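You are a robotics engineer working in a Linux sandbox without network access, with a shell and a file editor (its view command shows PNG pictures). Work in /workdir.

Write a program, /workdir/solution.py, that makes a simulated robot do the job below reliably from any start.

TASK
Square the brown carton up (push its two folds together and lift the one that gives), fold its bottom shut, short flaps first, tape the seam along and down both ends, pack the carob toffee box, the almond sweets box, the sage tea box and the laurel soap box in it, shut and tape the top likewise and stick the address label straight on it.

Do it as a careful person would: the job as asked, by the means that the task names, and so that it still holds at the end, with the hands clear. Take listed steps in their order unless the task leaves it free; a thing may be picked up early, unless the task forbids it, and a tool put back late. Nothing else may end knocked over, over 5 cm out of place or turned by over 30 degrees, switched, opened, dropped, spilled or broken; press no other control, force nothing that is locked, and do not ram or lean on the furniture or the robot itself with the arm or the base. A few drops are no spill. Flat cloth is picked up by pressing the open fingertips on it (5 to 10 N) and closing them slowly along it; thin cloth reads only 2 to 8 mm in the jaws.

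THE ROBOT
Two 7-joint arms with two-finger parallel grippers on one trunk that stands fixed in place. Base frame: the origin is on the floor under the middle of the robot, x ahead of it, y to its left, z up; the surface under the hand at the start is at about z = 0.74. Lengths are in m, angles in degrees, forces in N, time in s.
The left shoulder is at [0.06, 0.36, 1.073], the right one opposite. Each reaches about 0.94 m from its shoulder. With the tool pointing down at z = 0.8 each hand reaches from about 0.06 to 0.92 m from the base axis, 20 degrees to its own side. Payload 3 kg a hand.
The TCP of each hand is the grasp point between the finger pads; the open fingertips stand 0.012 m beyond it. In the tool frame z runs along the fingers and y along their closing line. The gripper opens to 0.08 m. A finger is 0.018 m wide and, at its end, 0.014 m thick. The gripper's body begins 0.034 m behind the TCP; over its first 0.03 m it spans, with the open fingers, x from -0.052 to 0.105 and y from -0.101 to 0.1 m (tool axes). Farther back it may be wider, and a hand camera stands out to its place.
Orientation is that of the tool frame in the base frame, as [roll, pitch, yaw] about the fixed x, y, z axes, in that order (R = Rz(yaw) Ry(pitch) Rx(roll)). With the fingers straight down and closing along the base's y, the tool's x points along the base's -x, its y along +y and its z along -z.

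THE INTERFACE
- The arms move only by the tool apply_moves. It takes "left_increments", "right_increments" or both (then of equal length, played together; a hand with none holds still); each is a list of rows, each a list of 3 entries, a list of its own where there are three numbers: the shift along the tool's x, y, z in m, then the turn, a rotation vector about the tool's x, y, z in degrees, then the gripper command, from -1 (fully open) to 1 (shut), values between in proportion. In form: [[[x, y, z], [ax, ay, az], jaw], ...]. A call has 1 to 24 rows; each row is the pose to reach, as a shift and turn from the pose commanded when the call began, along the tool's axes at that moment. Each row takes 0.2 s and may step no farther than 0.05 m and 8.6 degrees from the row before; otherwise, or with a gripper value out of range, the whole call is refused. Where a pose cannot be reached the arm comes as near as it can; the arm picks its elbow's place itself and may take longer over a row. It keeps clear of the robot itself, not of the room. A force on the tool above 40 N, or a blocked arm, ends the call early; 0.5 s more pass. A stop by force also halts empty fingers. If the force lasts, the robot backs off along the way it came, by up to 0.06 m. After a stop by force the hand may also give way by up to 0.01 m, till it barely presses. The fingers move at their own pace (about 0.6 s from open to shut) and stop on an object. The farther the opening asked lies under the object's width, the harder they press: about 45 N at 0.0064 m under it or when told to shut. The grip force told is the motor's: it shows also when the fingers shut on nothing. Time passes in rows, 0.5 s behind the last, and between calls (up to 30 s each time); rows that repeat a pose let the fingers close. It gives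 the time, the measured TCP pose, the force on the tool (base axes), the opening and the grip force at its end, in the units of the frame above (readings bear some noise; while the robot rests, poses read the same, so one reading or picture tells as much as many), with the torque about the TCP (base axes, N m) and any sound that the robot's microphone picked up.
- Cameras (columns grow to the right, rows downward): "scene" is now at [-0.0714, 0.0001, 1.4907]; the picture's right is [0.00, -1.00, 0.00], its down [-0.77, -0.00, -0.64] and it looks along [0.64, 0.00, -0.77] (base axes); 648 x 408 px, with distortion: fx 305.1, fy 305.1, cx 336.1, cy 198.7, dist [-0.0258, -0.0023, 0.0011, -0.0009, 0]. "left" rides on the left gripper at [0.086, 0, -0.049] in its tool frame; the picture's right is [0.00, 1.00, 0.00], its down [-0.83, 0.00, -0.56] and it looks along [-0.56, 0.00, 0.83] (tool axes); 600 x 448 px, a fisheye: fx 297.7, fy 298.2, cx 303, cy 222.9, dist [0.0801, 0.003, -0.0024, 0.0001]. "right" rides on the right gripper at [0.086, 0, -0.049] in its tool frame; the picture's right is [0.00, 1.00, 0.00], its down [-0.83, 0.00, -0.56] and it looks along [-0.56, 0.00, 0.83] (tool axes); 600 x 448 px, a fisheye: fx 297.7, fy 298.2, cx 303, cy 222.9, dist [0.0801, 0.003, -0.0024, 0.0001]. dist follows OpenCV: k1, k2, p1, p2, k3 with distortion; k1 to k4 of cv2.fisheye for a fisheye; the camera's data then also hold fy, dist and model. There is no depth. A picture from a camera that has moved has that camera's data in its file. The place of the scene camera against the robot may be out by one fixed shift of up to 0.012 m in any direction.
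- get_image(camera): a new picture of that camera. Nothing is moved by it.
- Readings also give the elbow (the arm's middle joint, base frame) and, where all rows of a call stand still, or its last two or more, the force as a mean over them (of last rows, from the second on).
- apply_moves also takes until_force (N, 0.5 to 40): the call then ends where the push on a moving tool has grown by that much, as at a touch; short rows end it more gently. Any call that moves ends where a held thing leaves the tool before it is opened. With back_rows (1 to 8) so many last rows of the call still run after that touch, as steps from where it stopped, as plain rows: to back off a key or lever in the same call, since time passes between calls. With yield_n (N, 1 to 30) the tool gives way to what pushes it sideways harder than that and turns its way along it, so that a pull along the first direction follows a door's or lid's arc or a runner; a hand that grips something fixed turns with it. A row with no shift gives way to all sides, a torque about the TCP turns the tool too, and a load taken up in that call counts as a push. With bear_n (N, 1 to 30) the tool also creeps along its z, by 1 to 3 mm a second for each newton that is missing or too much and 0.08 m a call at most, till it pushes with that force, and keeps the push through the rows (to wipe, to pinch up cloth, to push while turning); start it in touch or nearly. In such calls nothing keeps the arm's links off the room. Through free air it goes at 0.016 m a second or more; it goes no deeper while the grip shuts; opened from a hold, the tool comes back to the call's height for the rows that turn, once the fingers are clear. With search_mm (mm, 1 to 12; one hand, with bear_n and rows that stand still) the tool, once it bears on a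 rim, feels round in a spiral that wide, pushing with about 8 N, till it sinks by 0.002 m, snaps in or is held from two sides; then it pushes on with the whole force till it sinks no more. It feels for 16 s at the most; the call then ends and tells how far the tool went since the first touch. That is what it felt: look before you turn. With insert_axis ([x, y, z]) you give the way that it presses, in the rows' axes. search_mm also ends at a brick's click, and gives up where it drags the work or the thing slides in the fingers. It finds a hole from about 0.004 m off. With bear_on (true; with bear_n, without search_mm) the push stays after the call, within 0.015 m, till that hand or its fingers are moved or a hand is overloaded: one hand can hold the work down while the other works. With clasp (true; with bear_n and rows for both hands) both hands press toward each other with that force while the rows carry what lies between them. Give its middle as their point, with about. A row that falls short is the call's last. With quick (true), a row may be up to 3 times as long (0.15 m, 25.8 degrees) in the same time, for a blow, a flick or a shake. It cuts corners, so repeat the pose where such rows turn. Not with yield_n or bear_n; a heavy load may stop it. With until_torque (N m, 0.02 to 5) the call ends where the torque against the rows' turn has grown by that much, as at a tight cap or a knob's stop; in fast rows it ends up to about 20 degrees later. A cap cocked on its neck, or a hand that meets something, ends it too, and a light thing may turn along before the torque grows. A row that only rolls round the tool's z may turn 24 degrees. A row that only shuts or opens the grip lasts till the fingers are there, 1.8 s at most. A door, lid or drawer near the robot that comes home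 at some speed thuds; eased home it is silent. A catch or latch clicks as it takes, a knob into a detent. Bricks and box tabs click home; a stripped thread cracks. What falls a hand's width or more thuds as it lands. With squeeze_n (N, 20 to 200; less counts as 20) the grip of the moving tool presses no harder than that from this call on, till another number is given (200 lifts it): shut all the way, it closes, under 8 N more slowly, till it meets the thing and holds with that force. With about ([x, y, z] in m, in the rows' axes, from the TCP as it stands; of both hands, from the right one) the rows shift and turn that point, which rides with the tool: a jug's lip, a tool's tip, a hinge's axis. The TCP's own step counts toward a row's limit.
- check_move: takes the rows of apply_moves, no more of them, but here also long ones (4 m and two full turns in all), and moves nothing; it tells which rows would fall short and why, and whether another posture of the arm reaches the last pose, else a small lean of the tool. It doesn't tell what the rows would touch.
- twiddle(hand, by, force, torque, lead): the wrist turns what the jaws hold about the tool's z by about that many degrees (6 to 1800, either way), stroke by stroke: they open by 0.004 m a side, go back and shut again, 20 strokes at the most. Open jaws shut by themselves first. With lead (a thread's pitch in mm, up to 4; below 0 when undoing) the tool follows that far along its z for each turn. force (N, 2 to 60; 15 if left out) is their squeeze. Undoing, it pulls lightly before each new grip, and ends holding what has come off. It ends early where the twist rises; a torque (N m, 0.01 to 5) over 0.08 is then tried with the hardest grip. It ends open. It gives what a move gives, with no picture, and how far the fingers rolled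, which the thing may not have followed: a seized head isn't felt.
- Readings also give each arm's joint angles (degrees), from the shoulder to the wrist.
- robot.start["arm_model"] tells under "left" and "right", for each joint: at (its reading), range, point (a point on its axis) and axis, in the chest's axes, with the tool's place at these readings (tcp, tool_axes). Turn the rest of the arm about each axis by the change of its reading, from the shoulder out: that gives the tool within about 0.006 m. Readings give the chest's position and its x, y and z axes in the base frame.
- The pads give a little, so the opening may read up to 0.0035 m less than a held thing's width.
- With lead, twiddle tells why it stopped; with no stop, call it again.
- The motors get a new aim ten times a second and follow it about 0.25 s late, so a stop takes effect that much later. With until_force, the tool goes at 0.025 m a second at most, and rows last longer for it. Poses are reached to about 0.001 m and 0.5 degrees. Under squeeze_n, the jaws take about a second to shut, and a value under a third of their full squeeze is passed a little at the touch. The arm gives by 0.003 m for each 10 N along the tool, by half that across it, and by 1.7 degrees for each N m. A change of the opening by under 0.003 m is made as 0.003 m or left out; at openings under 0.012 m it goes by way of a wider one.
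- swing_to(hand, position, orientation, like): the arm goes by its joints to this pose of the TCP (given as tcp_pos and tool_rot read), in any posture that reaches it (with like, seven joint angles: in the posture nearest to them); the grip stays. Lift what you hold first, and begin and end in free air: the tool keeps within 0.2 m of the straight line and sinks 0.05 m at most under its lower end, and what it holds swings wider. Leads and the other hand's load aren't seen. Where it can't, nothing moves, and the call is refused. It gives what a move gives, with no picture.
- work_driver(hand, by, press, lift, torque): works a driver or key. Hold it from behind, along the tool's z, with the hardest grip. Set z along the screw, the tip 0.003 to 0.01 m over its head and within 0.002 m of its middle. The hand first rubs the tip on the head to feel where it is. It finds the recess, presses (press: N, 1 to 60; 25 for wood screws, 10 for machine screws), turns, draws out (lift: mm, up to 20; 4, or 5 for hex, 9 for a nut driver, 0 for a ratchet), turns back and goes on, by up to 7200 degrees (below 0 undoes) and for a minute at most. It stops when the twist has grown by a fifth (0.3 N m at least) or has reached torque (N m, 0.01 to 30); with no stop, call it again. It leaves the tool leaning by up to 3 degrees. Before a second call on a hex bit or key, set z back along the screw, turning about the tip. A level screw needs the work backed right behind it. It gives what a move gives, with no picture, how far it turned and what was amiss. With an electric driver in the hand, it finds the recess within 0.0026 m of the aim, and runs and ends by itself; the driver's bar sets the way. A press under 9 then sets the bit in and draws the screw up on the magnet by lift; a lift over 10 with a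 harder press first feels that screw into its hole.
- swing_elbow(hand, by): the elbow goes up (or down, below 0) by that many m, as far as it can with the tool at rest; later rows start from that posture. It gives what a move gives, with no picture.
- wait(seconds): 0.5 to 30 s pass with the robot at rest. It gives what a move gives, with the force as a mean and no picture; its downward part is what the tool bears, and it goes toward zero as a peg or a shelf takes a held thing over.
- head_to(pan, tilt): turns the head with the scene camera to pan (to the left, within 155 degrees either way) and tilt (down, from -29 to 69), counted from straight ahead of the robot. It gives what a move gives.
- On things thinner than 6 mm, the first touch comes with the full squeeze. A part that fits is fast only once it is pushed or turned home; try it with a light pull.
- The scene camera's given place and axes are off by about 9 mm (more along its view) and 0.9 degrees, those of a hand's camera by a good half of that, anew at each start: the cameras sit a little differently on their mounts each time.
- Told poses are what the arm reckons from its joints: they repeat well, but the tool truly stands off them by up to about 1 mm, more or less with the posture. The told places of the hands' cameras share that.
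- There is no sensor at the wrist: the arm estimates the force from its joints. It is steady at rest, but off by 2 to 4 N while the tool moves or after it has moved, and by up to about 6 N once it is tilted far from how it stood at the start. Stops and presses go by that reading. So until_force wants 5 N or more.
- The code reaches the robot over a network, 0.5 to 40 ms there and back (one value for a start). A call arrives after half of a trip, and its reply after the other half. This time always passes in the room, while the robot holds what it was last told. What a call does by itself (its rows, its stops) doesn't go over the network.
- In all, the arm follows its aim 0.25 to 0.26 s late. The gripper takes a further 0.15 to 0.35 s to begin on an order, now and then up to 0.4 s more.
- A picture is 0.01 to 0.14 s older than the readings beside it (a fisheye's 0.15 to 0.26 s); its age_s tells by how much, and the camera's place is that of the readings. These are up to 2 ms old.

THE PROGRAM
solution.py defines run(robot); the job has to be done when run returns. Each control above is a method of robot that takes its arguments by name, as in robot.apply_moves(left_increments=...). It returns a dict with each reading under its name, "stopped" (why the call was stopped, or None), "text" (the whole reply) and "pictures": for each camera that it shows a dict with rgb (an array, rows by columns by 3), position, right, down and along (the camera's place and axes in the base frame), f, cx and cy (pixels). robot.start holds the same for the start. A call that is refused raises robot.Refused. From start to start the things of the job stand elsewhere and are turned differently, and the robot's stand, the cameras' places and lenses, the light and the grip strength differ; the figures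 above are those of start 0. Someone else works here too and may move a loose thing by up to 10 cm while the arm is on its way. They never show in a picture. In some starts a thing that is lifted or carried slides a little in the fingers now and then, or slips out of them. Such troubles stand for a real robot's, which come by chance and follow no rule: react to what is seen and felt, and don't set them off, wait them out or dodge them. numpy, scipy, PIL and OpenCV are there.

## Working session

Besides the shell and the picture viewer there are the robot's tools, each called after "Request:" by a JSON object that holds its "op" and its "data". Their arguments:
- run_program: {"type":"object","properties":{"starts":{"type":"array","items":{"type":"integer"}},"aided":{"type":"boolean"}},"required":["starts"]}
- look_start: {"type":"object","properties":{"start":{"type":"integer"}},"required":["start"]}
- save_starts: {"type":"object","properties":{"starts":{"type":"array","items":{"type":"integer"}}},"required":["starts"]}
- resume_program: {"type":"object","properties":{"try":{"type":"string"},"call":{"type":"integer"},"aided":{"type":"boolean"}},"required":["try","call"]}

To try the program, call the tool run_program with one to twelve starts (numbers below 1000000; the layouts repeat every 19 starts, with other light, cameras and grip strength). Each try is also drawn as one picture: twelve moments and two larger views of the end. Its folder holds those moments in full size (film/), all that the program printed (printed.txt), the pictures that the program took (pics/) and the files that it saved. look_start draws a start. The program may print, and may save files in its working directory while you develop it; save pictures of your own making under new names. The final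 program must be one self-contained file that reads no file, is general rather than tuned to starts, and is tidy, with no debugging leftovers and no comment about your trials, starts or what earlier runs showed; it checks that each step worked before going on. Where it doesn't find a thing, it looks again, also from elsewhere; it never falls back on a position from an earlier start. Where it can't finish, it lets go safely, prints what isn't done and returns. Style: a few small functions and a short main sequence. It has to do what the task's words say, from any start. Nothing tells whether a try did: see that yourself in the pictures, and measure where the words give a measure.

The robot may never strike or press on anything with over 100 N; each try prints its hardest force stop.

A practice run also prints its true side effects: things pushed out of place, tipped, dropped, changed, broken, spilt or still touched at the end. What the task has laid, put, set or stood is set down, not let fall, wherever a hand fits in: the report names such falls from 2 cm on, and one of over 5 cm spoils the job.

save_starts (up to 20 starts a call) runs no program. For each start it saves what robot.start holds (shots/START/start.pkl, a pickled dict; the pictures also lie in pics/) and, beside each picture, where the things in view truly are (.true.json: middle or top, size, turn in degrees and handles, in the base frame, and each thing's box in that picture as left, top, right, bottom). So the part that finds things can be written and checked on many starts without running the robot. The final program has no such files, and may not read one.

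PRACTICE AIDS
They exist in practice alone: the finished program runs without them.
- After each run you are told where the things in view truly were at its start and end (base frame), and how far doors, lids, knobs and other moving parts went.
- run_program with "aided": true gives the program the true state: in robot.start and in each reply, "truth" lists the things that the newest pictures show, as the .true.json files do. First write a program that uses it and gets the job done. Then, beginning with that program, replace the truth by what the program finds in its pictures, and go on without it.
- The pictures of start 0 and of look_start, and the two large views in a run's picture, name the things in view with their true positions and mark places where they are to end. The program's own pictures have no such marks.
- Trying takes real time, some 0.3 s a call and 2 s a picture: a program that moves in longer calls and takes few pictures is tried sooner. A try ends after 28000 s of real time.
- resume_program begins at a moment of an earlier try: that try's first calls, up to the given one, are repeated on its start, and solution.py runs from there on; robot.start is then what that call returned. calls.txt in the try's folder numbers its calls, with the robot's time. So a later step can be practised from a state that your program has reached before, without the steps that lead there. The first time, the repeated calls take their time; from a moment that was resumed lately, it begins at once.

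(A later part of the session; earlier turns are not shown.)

```bash
cd /workdir && ls -la . src exp tmp && cat mk.sh last.sh pics.sh
```

```text
.:
total 88
drwxr-xr-x 10 agent agent  4096 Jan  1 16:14 .
drwxr-xr-x 22 root  root   4096 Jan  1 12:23 ..
drwxr-xr-x  2 agent agent  4096 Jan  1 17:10 __pycache__
drwxr-xr-x  2 agent agent  4096 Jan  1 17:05 exp
-rwxr-xr-x  1 agent agent   252 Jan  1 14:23 last.sh
-rwxr-xr-x  1 agent agent   212 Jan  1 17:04 mk.sh
drwxr-xr-x  2 agent agent  4096 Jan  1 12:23 pics
-rwxr-xr-x  1 agent agent   196 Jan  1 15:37 pics.sh
drwxr-xr-x 29 agent agent  4096 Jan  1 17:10 runs
drwxr-xr-x 21 agent agent  4096 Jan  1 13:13 shots
-rw-r--r--  1 agent agent 26318 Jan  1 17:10 solution.py
drwxr-xr-x  2 agent agent  4096 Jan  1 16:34 src
drwxr-xr-x  3 agent agent  4096 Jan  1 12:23 start0
drwxr-xr-x  2 agent agent  4096 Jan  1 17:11 tmp

exp:
total 72
drwxr-xr-x  2 agent agent 4096 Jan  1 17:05 .
drwxr-xr-x 10 agent agent 4096 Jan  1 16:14 ..
-rw-r--r--  1 agent agent  366 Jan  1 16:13 clasp.py
-rw-r--r--  1 agent agent 1499 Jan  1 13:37 e1.py
-rw-r--r--  1 agent agent  737 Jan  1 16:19 e10.py
-rw-r--r--  1 agent agent  784 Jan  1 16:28 e11.py
-rw-r--r--  1 agent agent 1595 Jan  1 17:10 e12.py
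-rw-r--r--  1 agent agent  310 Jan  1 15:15 e2.py
-rw-r--r--  1 agent agent  517 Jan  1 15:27 e3.py
-rw-r--r--  1 agent agent 1298 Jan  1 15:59 e4.py
-rw-r--r--  1 agent agent 1180 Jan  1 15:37 e5.py
-rw-r--r--  1 agent agent  630 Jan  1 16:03 e6.py
-rw-r--r--  1 agent agent 1727 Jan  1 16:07 e7.py
-rw-r--r--  1 agent agent  650 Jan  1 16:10 e8.py
-rw-r--r--  1 agent agent  629 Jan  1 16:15 e9.py
-rw-r--r--  1 agent agent  607 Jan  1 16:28 flap.py
-rw-r--r--  1 agent agent  315 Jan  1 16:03 gun.py
-rw-r--r--  1 agent agent  576 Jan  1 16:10 open.py

src:
total 40
drwxr-xr-x  2 agent agent 4096 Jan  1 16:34 .
drwxr-xr-x 10 agent agent 4096 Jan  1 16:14 ..
-rw-r--r--  1 agent agent 2650 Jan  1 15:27 camera.py
-rw-r--r--  1 agent agent 4298 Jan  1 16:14 dev.py
-rw-r--r--  1 agent agent 8035 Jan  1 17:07 motion.py
-rw-r--r--  1 agent agent 6561 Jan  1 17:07 reach.py
-rw-r--r--  1 agent agent 3179 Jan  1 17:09 strokes.py

tmp:
total 7288
drwxr-xr-x  2 agent agent    4096 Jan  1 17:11 .
drwxr-xr-x 10 agent agent    4096 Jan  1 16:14 ..
-rw-r--r--  1 agent agent   47420 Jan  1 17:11 a.jpg
-rw-r--r--  1 agent agent  279818 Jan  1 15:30 b.jpg
-rw-r--r--  1 agent agent    3349 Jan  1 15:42 kin.py
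-rw-r--r--  1 agent agent    2044 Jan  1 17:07 lib.py
-rw-r--r--  1 agent agent     774 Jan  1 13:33 mont.py
-rw-r--r--  1 agent agent 2239689 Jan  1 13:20 ov0.png
-rw-r--r--  1 agent agent 2205394 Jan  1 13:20 ov1.png
-rw-r--r--  1 agent agent 2191318 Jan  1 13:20 ov2.png
-rw-r--r--  1 agent agent  443273 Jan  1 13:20 ov3.png
-rw-r--r--  1 agent agent    2745 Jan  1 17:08 s1.txt
-rw-r--r--  1 agent agent    1836 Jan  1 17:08 s2.txt
-rw-r--r--  1 agent agent    1301 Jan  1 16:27 scan.py
-rw-r--r--  1 agent agent    1448 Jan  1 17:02 scan2.py
-rw-r--r--  1 agent agent     920 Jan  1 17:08 scan3.py
-rw-r--r--  1 agent agent     357 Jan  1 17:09 t.py
#!/bin/bash
# usage: mk.sh file...  -> solution.py = motion + dev + files
cd /workdir; cat src/motion.py src/reach.py src/camera.py src/strokes.py src/dev.py "$@" > solution.py; python3 -m py_compile solution.py
#!/bin/bash
cd /workdir; d=$(ls -d runs/* | tail -1); echo $d; tail -${1:-60} $d/log.txt | sed -E "s/ [bflr][bt]-?0\.[0-9]//g; s/'moves': 'turns', //; s/, 'shut_open.*//; s/ (bw|rw)[0-9.]+//g; s/ apply//; s/'name': 'brown carton//" | cut -c1-${W:-200}
#!/bin/bash
# pics.sh cols scale [pattern] [run]
cd /workdir; rm -f tmp/a.jpg; d=${4:-$(ls -d runs/* | tail -1)}; python3 tmp/mont.py $1 $2 $(ls $d/pics/*.png | grep -v /000_ | grep -E "${3:-.}")
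```

```bash
cd /workdir && cat src/motion.py src/reach.py
```

```text
import numpy as np
from scipy.spatial.transform import Rotation

HANDS = ("left", "right")
SIDE = {"left": -1, "right": 1}
X, Y, Z = np.eye(3)
TABLE = 0.74
TIP = 0.012


class Failed(Exception):
    """A step of the job did not work."""


def unit(v):
    v = np.asarray(v, float)
    return v / np.linalg.norm(v)


def turn(axis, degrees):
    return Rotation.from_rotvec(unit(axis) * np.radians(degrees)).as_matrix()


def pose(position, rotation=None):
    T = np.eye(4)
    T[:3, 3] = position
    if rotation is not None:
        T[:3, :3] = rotation
    return T


def aim(fingers, camera):
    """Tool rotation with the fingers along one direction and the camera toward another."""
    z = unit(fingers)
    x = unit(np.asarray(camera, float) - z * np.dot(camera, z))
    return np.column_stack([x, np.cross(z, x), z])


def shifted(T, shift):
    return pose(T[:3, 3] + shift, T[:3, :3])


def turned(T, point, axis, degrees):
    R = turn(axis, degrees)
    return pose(point + R @ (T[:3, 3] - point), R @ T[:3, :3])


def tool_at(point, R, offset=(0, 0, TIP)):
    """Pose that brings a point of the tool (the fingertips, if not given) to a place."""
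    return pose(np.asarray(point, float) - R @ np.asarray(offset, float), R)


def gap(A, B):
    """Distance in m and angle in degrees between two poses."""
    angle = Rotation.from_matrix(A[:3, :3].T @ B[:3, :3]).magnitude()
    return np.linalg.norm(A[:3, 3] - B[:3, 3]), np.degrees(angle)


def blend(A, B, share):
    spin = Rotation.from_matrix(A[:3, :3].T @ B[:3, :3]).as_rotvec()
    return pose(A[:3, 3] + share * (B[:3, 3] - A[:3, 3]),
                A[:3, :3] @ Rotation.from_rotvec(spin * share).as_matrix())


class Arms:
    """Moves the hands through poses given in the base frame."""

    def __init__(self, robot):
        self.robot = robot
        self.reading = robot.wait(seconds=0.5)
        self.aimed = {h: self.at(h) for h in HANDS}
        self.links = {h: Linkage(getattr(robot, "first", robot.start), h) for h in HANDS}
        self.blocks = [(pose([0.6, 0, TABLE - 0.1]), np.array([0.4, 1.0, 0.1])),
                       (pose([-0.15, 0, 1.0]), np.array([0.1, 0.15, 0.6]))]
        self.load = {h: HAND_BALLS for h in HANDS}
        self.opening = {h: self.width(h) if self.grip(h) < 5 else 0.0 for h in HANDS}

    def at(self, hand):
        R = Rotation.from_euler("xyz", self.reading[hand + "_tool_rot"], degrees=True)
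        return pose(self.reading[hand + "_tcp_pos"], R.as_matrix())

    def width(self, hand):
        return self.reading[hand + "_gripper_width"]

    def grip(self, hand):
        return self.reading[hand + "_gripper_force"]

    def force(self, hand):
        return np.array(self.reading[hand + "_force"])

    def joints(self, hand):
        return np.array(self.reading[hand + "_joint angles"])

    def rest(self, seconds=0.5):
        self.reading = self.robot.wait(seconds=seconds)

    def rows(self, hand, path):
        back = np.linalg.inv(self.aimed[hand])
        jaw = float(np.clip(1 - self.opening[hand] / 0.04, -1, 1))
        steps = [back @ T for T in path]
        return [[s[:3, 3].tolist(), Rotation.from_matrix(s[:3, :3]).as_rotvec(degrees=True).tolist(), jaw]
                for s in steps]

    def fill(self, ways, step, swivel):
        """Cuts the legs between the given poses into rows."""
        paths = {h: [] for h in ways}
        last = {h: self.aimed[h] for h in ways}
        for k in range(max(len(w) for w in ways.values())):
            goal = {h: w[min(k, len(w) - 1)] for h, w in ways.items()}
            gaps = [gap(last[h], goal[h]) for h in ways]
            count = int(np.ceil(max(1e-3, *(max(d / step, a / swivel) for d, a in gaps))))
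            for h in ways:
                paths[h] += [blend(last[h], goal[h], (i + 1) / count) for i in range(count)]
            last = goal
        return paths

    def move(self, step=0.04, swivel=8.0, **given):
        """Moves one or both hands through their poses; gives the reason for a stop, if any."""
        ways = {h: given.pop(h) for h in HANDS if h in given}
        ways = {h: w if isinstance(w, list) else [w] for h, w in ways.items()}
        paths = self.fill(ways, step, swivel)
        for first in range(0, len(next(iter(paths.values()))), 24):
            parts = {h: p[first:first + 24] for h, p in paths.items()}
            rows = {h + "_increments": self.rows(h, p) for h, p in parts.items()}
            self.reading = self.robot.apply_moves(**rows, **given)
            stopped = self.reading["stopped"]
            for h, part in parts.items():
                off, askew = gap(self.at(h), part[-1])
                if not stopped and "bear_n" not in given and (off > 0.015 or askew > 6):
                    stopped = "fell short"
                self.aimed[h] = self.at(h) if stopped or "bear_n" in given else part[-1]
            if stopped:
                return stopped
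        return None

    def jaws(self, squeeze=None, **openings):
        self.opening.update(openings)
        extra = {"squeeze_n": squeeze} if squeeze else {}
        self.move(**{h: [self.aimed[h]] for h in openings}, **extra)

    def swing(self, hand, T, like=None):
        angles = Rotation.from_matrix(T[:3, :3]).as_euler("xyz", degrees=True)
        extra = {} if like is None else {"like": [float(a) for a in like]}
        self.reading = self.robot.swing_to(hand=hand, position=T[:3, 3].tolist(), orientation=angles.tolist(), **extra)
        self.aimed[hand] = self.at(hand)

    def plan(self, steps, blocks=()):
        """Marks a course of steps (each with poses for one or both hands) and picks the postures to begin it in."""
        found = {}
        for h in HANDS:
            given = [step[h] for step in steps if h in step]
            path, last = [], given[0] if given else self.aimed[h]
            for step in steps:
                last = step.get(h, last)
                path.append(last)
            track, mark, cost = self.links[h].options(self.joints(h), path, self.blocks + list(blocks), self.load[h], given)
            keep = np.argsort(cost - mark)[:16]
            balls = self.links[h].balls(track[keep].reshape(-1, 7)).reshape(len(keep), len(steps), -1, 4)
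            found[h] = keep, track[keep, 0], mark[keep] if given else np.ones(1), cost[keep], balls
        left, right = found["left"], found["right"]
        between = (apart(left[4][:, None], right[4][None]).min(-1) + 0.01) / 0.04
        marks = np.minimum(np.minimum.outer(left[2], right[2]), between)
        worth = marks + 0.1 * np.add.outer(left[2], right[2]) - np.add.outer(left[3], right[3])
        picks = np.unravel_index(worth.argmax(), worth.shape)
        self.why = (left[2][picks[0]], right[2][picks[1]], between[picks])
        return marks[picks], {h: found[h][1][i] if found[h][0][i] else None for h, i in zip(HANDS, picks)}

    def ready(self, steps, blocks=()):
        """Brings the hands to where a course of steps begins, in postures that can follow all of it."""
        mark, postures = self.plan(steps, blocks)
        print("ready", np.round(self.why, 2), {h: q.round() for h, q in postures.items() if q is not None})
        first = {h: step[h] for step in steps[::-1] for h in step}
        for h in first:
            if postures[h] is not None:
                self.swing(h, first[h], postures[h])
        self.go(**first, step=0.04)

    def go(self, step=0.015, **given):
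        """A move that has to go through."""
        stopped = self.move(step=step, **given)
        if stopped:
            raise Failed(f"a move was stopped ({stopped})")

    def play(self, steps, **given):
        """Goes through a course of steps."""
        ways = {h: [self.aimed[h]] for step in steps for h in step}
        for step in steps:
            for h, way in ways.items():
                way.append(step.get(h, way[-1]))
        self.go(**{h: way[1:] for h, way in ways.items()}, **given)

    def picture(self, camera):
        return self.robot.get_image(camera=camera)["pictures"][camera]


def clearance(balls, blocks):
    """Least distance of balls (x, y, z, radius along the last axis) from blocks (pose, half sizes)."""
    least = np.full(balls.shape[:-2], 1.0)
    for place, half in blocks:
        over = np.abs((balls[..., :3] - place[:3, 3]) @ place[:3, :3]) - half
        distance = np.linalg.norm(np.maximum(over, 0), axis=-1) + np.minimum(over.max(-1), 0)
        least = np.minimum(least, (distance - balls[..., 3]).min(-1))
    return least


def apart(one, other):
    """Least distance between two sets of balls."""
    distance = np.linalg.norm(one[..., :, None, :3] - other[..., None, :, :3], axis=-1)
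    return (distance - one[..., :, None, 3] - other[..., None, :, 3]).min((-1, -2))


HAND_BALLS = np.array([[0, -0.075, -0.06, 0.03], [0, 0.075, -0.06, 0.03], [0, 0, -0.075, 0.045],
                       [0.082, 0, -0.06, 0.027], [0, -0.04, -0.005, 0.015], [0, 0.04, -0.005, 0.015]])


def carried(balls, p, R):
    """Balls given in the tool's frame, for many tool poses."""
    centres = p[:, None] + balls[:, :3] @ R.transpose(0, 2, 1)
    return np.concatenate([centres, np.broadcast_to(balls[:, 3:], (len(p), len(balls), 1))], -1)


class Linkage:
    """Kinematics of one arm, for many postures at once."""

    def __init__(self, start, hand):
        model = start["arm_model"][hand]
        chest = pose(start["chest position"], np.array(start["chest axes"]).T)
        self.zero = np.array(model["at"], float)
        self.limits = np.array(model["range"], float).T
        self.axes = np.array([unit(chest[:3, :3] @ a) for a in model["axis"]])
        self.points = np.array(model["point"]) @ chest[:3, :3].T + chest[:3, 3]
        self.tool = chest @ pose(model["tcp"], Rotation.from_matrix(np.array(model["tool_axes"]).T).as_matrix())
        self.cross = np.array([np.cross(np.eye(3), a) for a in self.axes])
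        self.side = SIDE[hand]

    def forward(self, q):
        """Tool position, tool rotation, and each joint's axis and point."""
        angle = np.radians(q - self.zero)[..., None, None]
        spins = np.eye(3) + np.sin(angle) * self.cross + (1 - np.cos(angle)) * (self.cross @ self.cross)
        R, t, axes, points = np.tile(np.eye(3), (len(q), 1, 1)), np.zeros((len(q), 3)), [], []
        for i in range(7):
            axes.append(R @ self.axes[i])
            points.append(R @ self.points[i] + t)
            R = R @ spins[:, i]
            t = points[-1] - R @ self.points[i]
        return R @ self.tool[:3, 3] + t, R @ self.tool[:3, :3], np.stack(axes, 1), np.stack(points, 1)

    def toward(self, q, T, rounds):
        """Least joint motion toward a tool pose, as the arm makes it; also what is left of the way."""
        for _ in range(rounds):
            p, R, axes, points = self.forward(q)
            miss = np.hstack([T[:3, 3] - p, Rotation.from_matrix(T[:3, :3] @ R.transpose(0, 2, 1)).as_rotvec()])
            J = np.concatenate([np.cross(axes, p[:, None] - points), axes], 2)
            step = J @ np.linalg.solve(J.transpose(0, 2, 1) @ J + 1e-4 * np.eye(6), miss[..., None])
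            step = np.degrees(step[..., 0])
            q = np.clip(q + step * np.minimum(1, 15 / (np.abs(step).max(1, keepdims=True) + 1e-9)), *self.limits)
        return q, np.linalg.norm(miss * [1, 1, 1, 0.2, 0.2, 0.2], axis=1)

    def balls(self, q):
        """Balls that wrap the arm from the shoulder to the flange."""
        p, R, axes, points = self.forward(q)
        shoulder, elbow, wrist, z = points[:, 1], points[:, 3], points[:, 4], R[:, :, 2]
        bulge = 0.065 * self.side * axes[:, 5]
        parts = [(shoulder + s * (elbow - shoulder), 0.08) for s in (0, 0.5, 1)]
        parts += [(elbow + s * (wrist - elbow), 0.065) for s in (0.25, 0.5, 1)]
        parts += [(elbow + s * (wrist - elbow) + bulge, 0.05) for s in (0.75, 1)]
        parts += [(p - back * z, r) for back, r in ((0.21, 0.06), (0.17, 0.055), (0.12, 0.05))]
        return np.stack([np.column_stack([c, np.full(len(q), r)]) for c, r in parts], 1)

    def follow(self, q, path, blocks):
        """Postures at a path's poses from each first posture, and a mark for each: above 0 is safe, 1 is ample."""
        track, mark = [q], np.ones(len(q))
        for A, B in zip(path, path[1:]):
            distance, angle = gap(A, B)
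            count = int(np.ceil(max(distance / 0.03, angle / 6)))
            for i in range(count):
                before = q
                q, miss = self.toward(q, blend(A, B, (i + 1) / count), 3)
                room = np.minimum(q - self.limits[0], self.limits[1] - q).min(1)
                free = clearance(self.balls(q), blocks)
                mark = np.min([mark, (room - 1) / 15, 1 - miss / 0.002, free / 0.04, 2 - np.abs(q - before).max(1) / 18], 0)
            track.append(q)
        return np.stack(track, 1), mark

    def postures(self, T, count=150):
        """Postures of all kinds that put the tool at a pose."""
        low, high = [-100, -50, -100, 60, -160, 0, -205], [100, 70, 100, 165, 160, 130, 115]
        q, miss = self.toward(np.random.default_rng(0).uniform(low, high, (count, 7)), T, 30)
        q = q[(miss < 0.001) & (np.abs(q[:, 2]) < 120)]
        return q[np.unique(np.round(q / [20, 999, 20, 999, 60, 999, 90]), axis=0, return_index=True)[1]]

    def sweep(self, now, q, blocks, load):
        """How clear of the blocks the arm, the hand and its load stay when the joints go straight to each posture."""
        way = (now + np.linspace(0.1, 0.9, 9)[:, None, None] * (q - now)).reshape(-1, 7)
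        balls = np.concatenate([self.balls(way), carried(load, *self.forward(way)[:2])], 1)
        return clearance(balls, blocks).reshape(9, -1).min(0)

    def options(self, now, path, blocks, load, anew):
        """Ways to follow a path: the tracks, their marks and their costs. The first begins without a swing."""
        p, R = self.forward(now[None])[:2]
        track, mark = self.follow(now[None], [pose(p[0], R[0])] + path, blocks)
        track, cost = track[:, 1:], np.zeros(1)
        q = self.postures(path[0]) if anew else []
        if len(q):
            tracks, marks = self.follow(q, path, blocks)
            marks = np.minimum(marks, self.sweep(now, q, blocks, load) / 0.04)
            track, mark = np.vstack([track, tracks]), np.r_[mark, marks]
            cost = np.r_[cost, 0.12 + 0.0003 * np.abs(q - now).sum(1)]
        elbows = self.forward(track.reshape(-1, 7))[3][:, 3, 2].reshape(len(track), -1)
        return track, mark, cost + 0.001 * np.abs(track[:, 0, 2]) + 3 * np.maximum(0, 1.22 - elbows.min(1))
```

```bash
cd /workdir && cat src/strokes.py src/camera.py src/dev.py exp/e12.py
```

```text
LONG, WIDE, HIGH, FLAP = 0.102, 0.077, 0.091, 0.075


def leaning(C, point, out, tilt, edge=(0, 0)):
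    """Fingertips at a point of a frame, the wrist leaning toward the camera's side."""
    R = aim(-Z * np.cos(np.radians(tilt)) - out * np.sin(np.radians(tilt)), out)
    return C @ tool_at(point, R, (*edge, TIP))


def on_long_flap(C, hand, angle, inside, radius=0.056):
    """Fingertips on the inner or outer face of the hand's long flap, which stands at an angle from upright."""
    g, a, face = SIDE[hand], np.radians(angle), -0.002 if inside else 0.002
    point = [0, g * (WIDE - radius * np.sin(a) + face * np.cos(a)), radius * np.cos(a) + face * np.sin(a)]
    tilt = np.interp(angle, [-40, 40], [10, 25])
    return leaning(C, point, g * Y, tilt, (0.009 if inside or angle > 90 - tilt else -0.009, 0))


def splaying(C, hand):
    first = on_long_flap(C, hand, 18, True)
    arc = [on_long_flap(C, hand, a, True) for a in (0, -25, -50, -75, -100)]
    return [shifted(first, 0.07 * Z), first] + arc + [shifted(arc[-1], 0.13 * Z)]


def short_folding(C, hand):
    g = SIDE[hand]
    tips = [(-0.02, 0.13), (-0.02, 0.051), (0.01, 0.051), (0.03, 0.044), (0.04, 0.02), (0.046, 0), (0.043, -0.012), (0.043, 0.1)]
    return [leaning(C, [g * (LONG - u + 0.02), g * 0.045, h], g * Y, 15, (0.009, 0)) for u, h in tips]


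def short_holding(C):
    return [leaning(C, [0, -0.035, h], -Y, 0) for h in (0.12, 0.05, -0.006)]


def long_folding(C, hand):
    arc = [on_long_flap(C, hand, a, False) for a in (-60, -40, -15, 10, 40, 64, 90)]
    outside = shifted(arc[0], C[:3, 1] * SIDE[hand] * 0.02)
    return [shifted(outside, 0.1 * Z), outside] + arc


def seam_holding(C):
    return [leaning(C, [0.06, 0, h], -X, -15, (-0.009, 0)) for h in (0.12, 0.06, 0.02, 0.0)]


def pinning(C):
    return [leaning(C, [0, -0.062, h], -Y, 25, (0.009, 0)) for h in (0.08, 0.02, 0.0)]


ROLLER = np.array([0.142, -0.049, 0])
GRIP = pose([-0.036, -0.017, 0.004], aim([np.sin(np.radians(6)), 0, -np.cos(np.radians(6))], -X))


def rolling(C, along, height, lean, grip=GRIP):
    """Hand with the gun's roller at a place over the seam, the handle leaning forward."""
    R = turn(Y, lean) @ np.column_stack([-Z, -X, Y])
    return C @ pose([along, 0, height] - R @ ROLLER, R) @ grip


def clasping(C, hand, lean, spare):
    g = SIDE[hand]
    return C @ turned(leaning(np.eye(4), [g * (LONG + 0.002 + spare), 0, 0], g * X, 35, (-0.009, 0)), np.zeros(3), X, lean)


def together(path, C):
    return [dict(zip(HANDS, poses)) for poses in zip(*(path(C, h) for h in HANDS))]


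def alone(hand, path):
    return [{hand: T} for T in path]


def long_flaps(C):
    """The right hand brings its long flap over the short ones that the left holds down; then the left its own."""
    first, second = long_folding(C, "right"), long_folding(C, "left")
    clear = {h: shifted(way[-1], 0.11 * Z + 0.05 * SIDE[h] * C[:3, 1]) for h, way in zip(HANDS, (second, first))}
    return (alone("right", first[1:7]) + alone("left", [short_holding(C)[1], second[0]]) + alone("right", first[7:])
            + alone("left", second[1:]) + [clear])


def pinching(C):
    return leaning(C, [-LONG, 0, 0.05], -Y, 0)
import cv2


class View:
    """A picture with its camera: maps between the base frame and pixels."""

    def __init__(self, shot, correction=None):
        self.rgb = np.asarray(shot["rgb"])
        axes = np.column_stack([shot["right"], shot["down"], shot["along"]]).astype(float)
        u, _, vt = np.linalg.svd(axes)
        self.told = pose(shot["position"], u @ vt)
        self.pose = self.told if correction is None else self.told @ correction
        self.focal = np.array([shot["f"], shot.get("fy", shot["f"])], float)
        self.centre = np.array([shot["cx"], shot["cy"]], float)
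        self.dist = np.array(shot.get("dist", [0] * 5), float)
        self.fisheye = shot.get("model") == "fisheye"

    def lens(self, local):
        """Pixels of points given in the camera's axes."""
        x, y, z = np.moveaxis(local, -1, 0)
        k = self.dist
        if self.fisheye:
            r = np.hypot(x, y) + 1e-12
            a = np.minimum(np.arctan2(r, z), 1.6)
            s = a * (1 + a ** 2 * (k[0] + a ** 2 * (k[1] + a ** 2 * (k[2] + a ** 2 * k[3])))) / r
            flat = np.stack([x * s, y * s], -1)
        else:
            x, y = x / np.maximum(z, 1e-3), y / np.maximum(z, 1e-3)
            q = np.minimum(x * x + y * y, 3.0)
            s = 1 + q * (k[0] + q * (k[1] + q * k[4]))
            flat = np.stack([x * s + 2 * k[2] * x * y + k[3] * (q + 2 * x * x),
                             y * s + k[2] * (q + 2 * y * y) + 2 * k[3] * x * y], -1)
        return flat * self.focal + self.centre

    def pixels(self, points):
        return self.lens((np.asarray(points, float) - self.pose[:3, 3]) @ self.pose[:3, :3])

    def local_rays(self, pixels):
        K = np.array([[self.focal[0], 0, self.centre[0]], [0, self.focal[1], self.centre[1]], [0, 0, 1]])
        given = np.asarray(pixels, float).reshape(-1, 1, 2)
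        undo = cv2.fisheye.undistortPoints if self.fisheye else cv2.undistortPoints
        flat = undo(given, K, self.dist).reshape(-1, 2)
        rays = np.column_stack([flat, np.ones(len(flat))])
        return rays / np.linalg.norm(rays, axis=1, keepdims=True)

    def at_height(self, pixels, z):
        """Where the pixels' rays meet a level plane."""
        rays = self.local_rays(pixels) @ self.pose[:3, :3].T
        eye = self.pose[:3, 3]
        return eye + rays * ((z - eye[2]) / np.minimum(rays[:, 2], -1e-3))[:, None]

    def sample(self, image, points, outside=0):
        """Values of a picture at a grid of points of the base frame."""
        px = self.pixels(points).astype(np.float32)
        return cv2.remap(image, px[..., 0], px[..., 1], cv2.INTER_LINEAR, borderValue=outside)

# ---------------- dev helpers ----------------
import pickle, time
np.set_printoptions(precision=4, suppress=True, linewidth=200)
import builtins
LOG = open('log.txt', 'w')
def print(*a, **k):
    builtins.print(*a, **k, file=LOG); LOG.flush()
class Spy:
    def __init__(s, robot):
        s.r = robot; s.start = robot.start; s.Refused = robot.Refused; s.n = 0; s.truth = {}; s.log = []; s.verbose = True
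        s.take(robot.start)
        s.first = robot.start if 'arm_model' in robot.start else MODEL
    def take(s, o):
        s.fresh = {t['name'].replace('brown carton ', ''): t for t in o.get('truth', [])}
        s.truth.update(s.fresh)
    def __getattr__(s, name):
        def call(**k):
            o = getattr(s.r, name)(**k); s.n += 1; s.take(o)
            s.log.append((s.n, name, {a: b for a, b in o.items() if a not in ('pictures', 'text')}))
            if s.verbose and 't' in o:
                hs = [h for h in HANDS if h + '_increments' in k or k.get('hand') == h] or HANDS
                f = lambda v, d=3: '[' + ' '.join(f'{x:.{d}f}' for x in v) + ']'
                extra = [l for l in o['text'].split('\n') if not l.startswith(('t:', 'left_', 'right_', 'chest', 'head', 'left joints', 'right joints', 'stops so far'))]
                extra = [l[:130] for l in extra]
                print(f"#{s.n} {o['t']:.0f}s {name[:5]}", *[f"{h[0].upper()}{f(o[h+'_tcp_pos'])} F{f(o[h+'_force'],1)} w{o[h+'_gripper_width']*1000:.0f}" + (f" q{f(o[h+'_joint angles'],0)}" if s.verbose > 1 else '') for h in hs], s.angles(), *extra)
            elif s.verbose and name == 'get_image':
                print(f"#{s.n} pic {k['camera']}", s.angles())
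            return o
        return call
    def angles(s):
        return ' '.join(''.join(w[0] for w in n.split()[:2]) + f"{t['now']:.1f}" for n, t in sorted(s.fresh.items()) if 'now' in t)
    def show(s, *names):
        for n, t in s.fresh.items():
            if any(m in n for m in names): print('   ', {a: b for a, b in t.items() if a != 'box'})
    def save(s):
        pickle.dump(s.log, open('log.pkl', 'wb'))

def run(robot):
    spy = Spy(robot)
    try:
        main(spy)
    except Exception:
        import traceback; print(traceback.format_exc()); builtins.print(traceback.format_exc()[-600:])
    spy.save()
    print('END', spy.n)

CAM = np.array([[0, 1, 0], [-.8266, 0, -.5628], [-.5628, 0, .8266]]).T
def eye_pose(cam, target, right):
    cam = np.array(cam, float); al = unit(np.array(target) - cam)
    r = unit(np.array(right, float) - al * np.dot(right, al)); R = np.array([r, np.cross(al, r), al]).T @ CAM.T
    u, _, vt = np.linalg.svd(R); R = u @ vt
    return pose(cam - R @ np.array([.086, 0, -.049]), R)

MODEL={'arm_model': {'left': {'at': [6.88, 0.76, 2.13, 116.18, -0.03, 63.05, 9.04], 'range': [[-164.0, 164.0], [-99.0, 99.0], [-164.0, 164.0], [6.0, 174.0], [-164.0, 164.0], [-33.0, 179.0], [-209.0, 119.0]], 'point': [[0.06, 0.36, 0.0], [0.06, 0.36, 0.0], [0.0642, 0.3595, 0.316], [0.1456, 0.3466, 0.3149], [0.5207, 0.287, 0.2144], [0.5207, 0.287, 0.2144], [0.6076, 0.2732, 0.1075]], 'axis': [[0.0, 0.0, -1.0], [0.1198, 0.9928, 0.0], [-0.0132, 0.0016, -0.9999], [0.1567, 0.9876, -0.0005], [-0.8804, 0.1399, 0.4531], [0.157, 0.9876, 0.0], [-0.0002, 0.0001, 1.0]], 'slides': [False, False, False, False, False, False, False], 'tcp': [0.6076, 0.2732, 0.0075], 'tool_axes': [[-1.0, -0.0002, -0.0002], [-0.0002, 1.0, -0.0001], [0.0002, -0.0001, -1.0]]}, 'right': {'at':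 [10.23, -3.97, 4.94, 135.65, 0.46, 48.3, 14.88], 'range': [[-164.0, 164.0], [-99.0, 99.0], [-164.0, 164.0], [6.0, 174.0], [-164.0, 164.0], [-33.0, 179.0], [-209.0, 119.0]], 'point': [[0.06, -0.36, 0.0], [0.06, -0.36, 0.0], [0.0385, -0.3639, 0.3152], [0.1179, -0.3423, 0.3209], [0.4479, -0.2542, 0.1271], [0.4479, -0.2542, 0.1271], [0.533, -0.2316, 0.0201]], 'axis': [[0.0, 0.0, 1.0], [-0.1775, 0.9841, 0.0], [-0.0682, -0.0123, 0.9976], [-0.2614, 0.9652, -0.006], [0.7218, 0.1913, -0.6652], [-0.2563, 0.9666, 0.0], [0.0001, 0.0, -1.0]], 'slides': [False, False, False, False, False, False, False], 'tcp': [0.533, -0.2316, -0.0799], 'tool_axes': [[-1.0, 0.0005, -0.0001], [0.0005, 1.0, 0.0], [0.0001, 0.0, -1.0]]}}, 'chest position': [-0.0001, 0.0001, 1.073], 'chest axes': [[1.0, 0.0004, 0.0], [-0.0004, 1.0, 0.0], [0.0, 0.0, 1.0]]}
def leaflet(x,y,yaw=0): return (pose([x,y,.74],turn(Z,yaw))@pose([.068,0,.133],turn(Y,27)),np.array([.003,.21,.15]))
def main(r):
    a=Arms(r); r.verbose=1
    a.opening.update(left=.04,right=.012)
    a.blocks+=[leaflet(.712,-.2)]
    a.move(left=shifted(a.aimed['left'],[0,.05,.05]),right=shifted(a.aimed['right'],[0,-.1,.08]))
    C0=pose([.45,-.16,.907],turn(Z,271)); C=pose([.43,-.13,.907],turn(Z,230))
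    up=lambda T:shifted(T,.08*Z)
    way=[up(pinching(C0)),pinching(C0),pinching(blend(C0,C,.5)),pinching(C),up(pinching(C))]
    a.ready(alone('left',way)); a.go(left=way[1]); a.jaws(20,left=0); a.go(left=way[2:4],swivel=4); a.jaws(left=.03); a.go(left=way[4])
    r.show('wall')
    a.opening.update(left=.012)
    sp,sh,lo=together(splaying,C),together(short_folding,C),long_flaps(C); ho=alone('right',long_folding(C,'right')[:1])+alone('left',short_holding(C))
    a.go(left=shifted(way[4],-.15*C[:3,1]),step=.04)
    a.ready(sp[-1:]+sp+sh+ho+lo)
    a.play(sp[:1],step=.04)
    rows={h+'_increments':a.rows(h,[shifted(a.aimed[h],-SIDE[h]*C[:3,1]*.004*i) for i in range(1,15)]) for h in HANDS}
    print(r.check_move(**rows)['text'][:700])
    a.play(sp[1:]); a.play(sh[:1],step=.04); a.play(sh[1:4]); a.play(sh[4:6]); a.play(sh[6:7]); a.play(sh[7:])
    a.opening.update(left=.08)
    a.play(ho[:2],step=.04); a.play(ho[2:]); a.picture('scene')
    a.play(lo[:4]); a.play(lo[4:6]); a.play(lo[6:8])
    a.opening.update(left=.012)
    a.play(lo[8:10]); a.play(lo[10:15]); a.play(lo[15:-1]); a.picture('scene'); r.show('wall')
    a.play(lo[-1:]); a.picture('scene'); r.show('wall')
```

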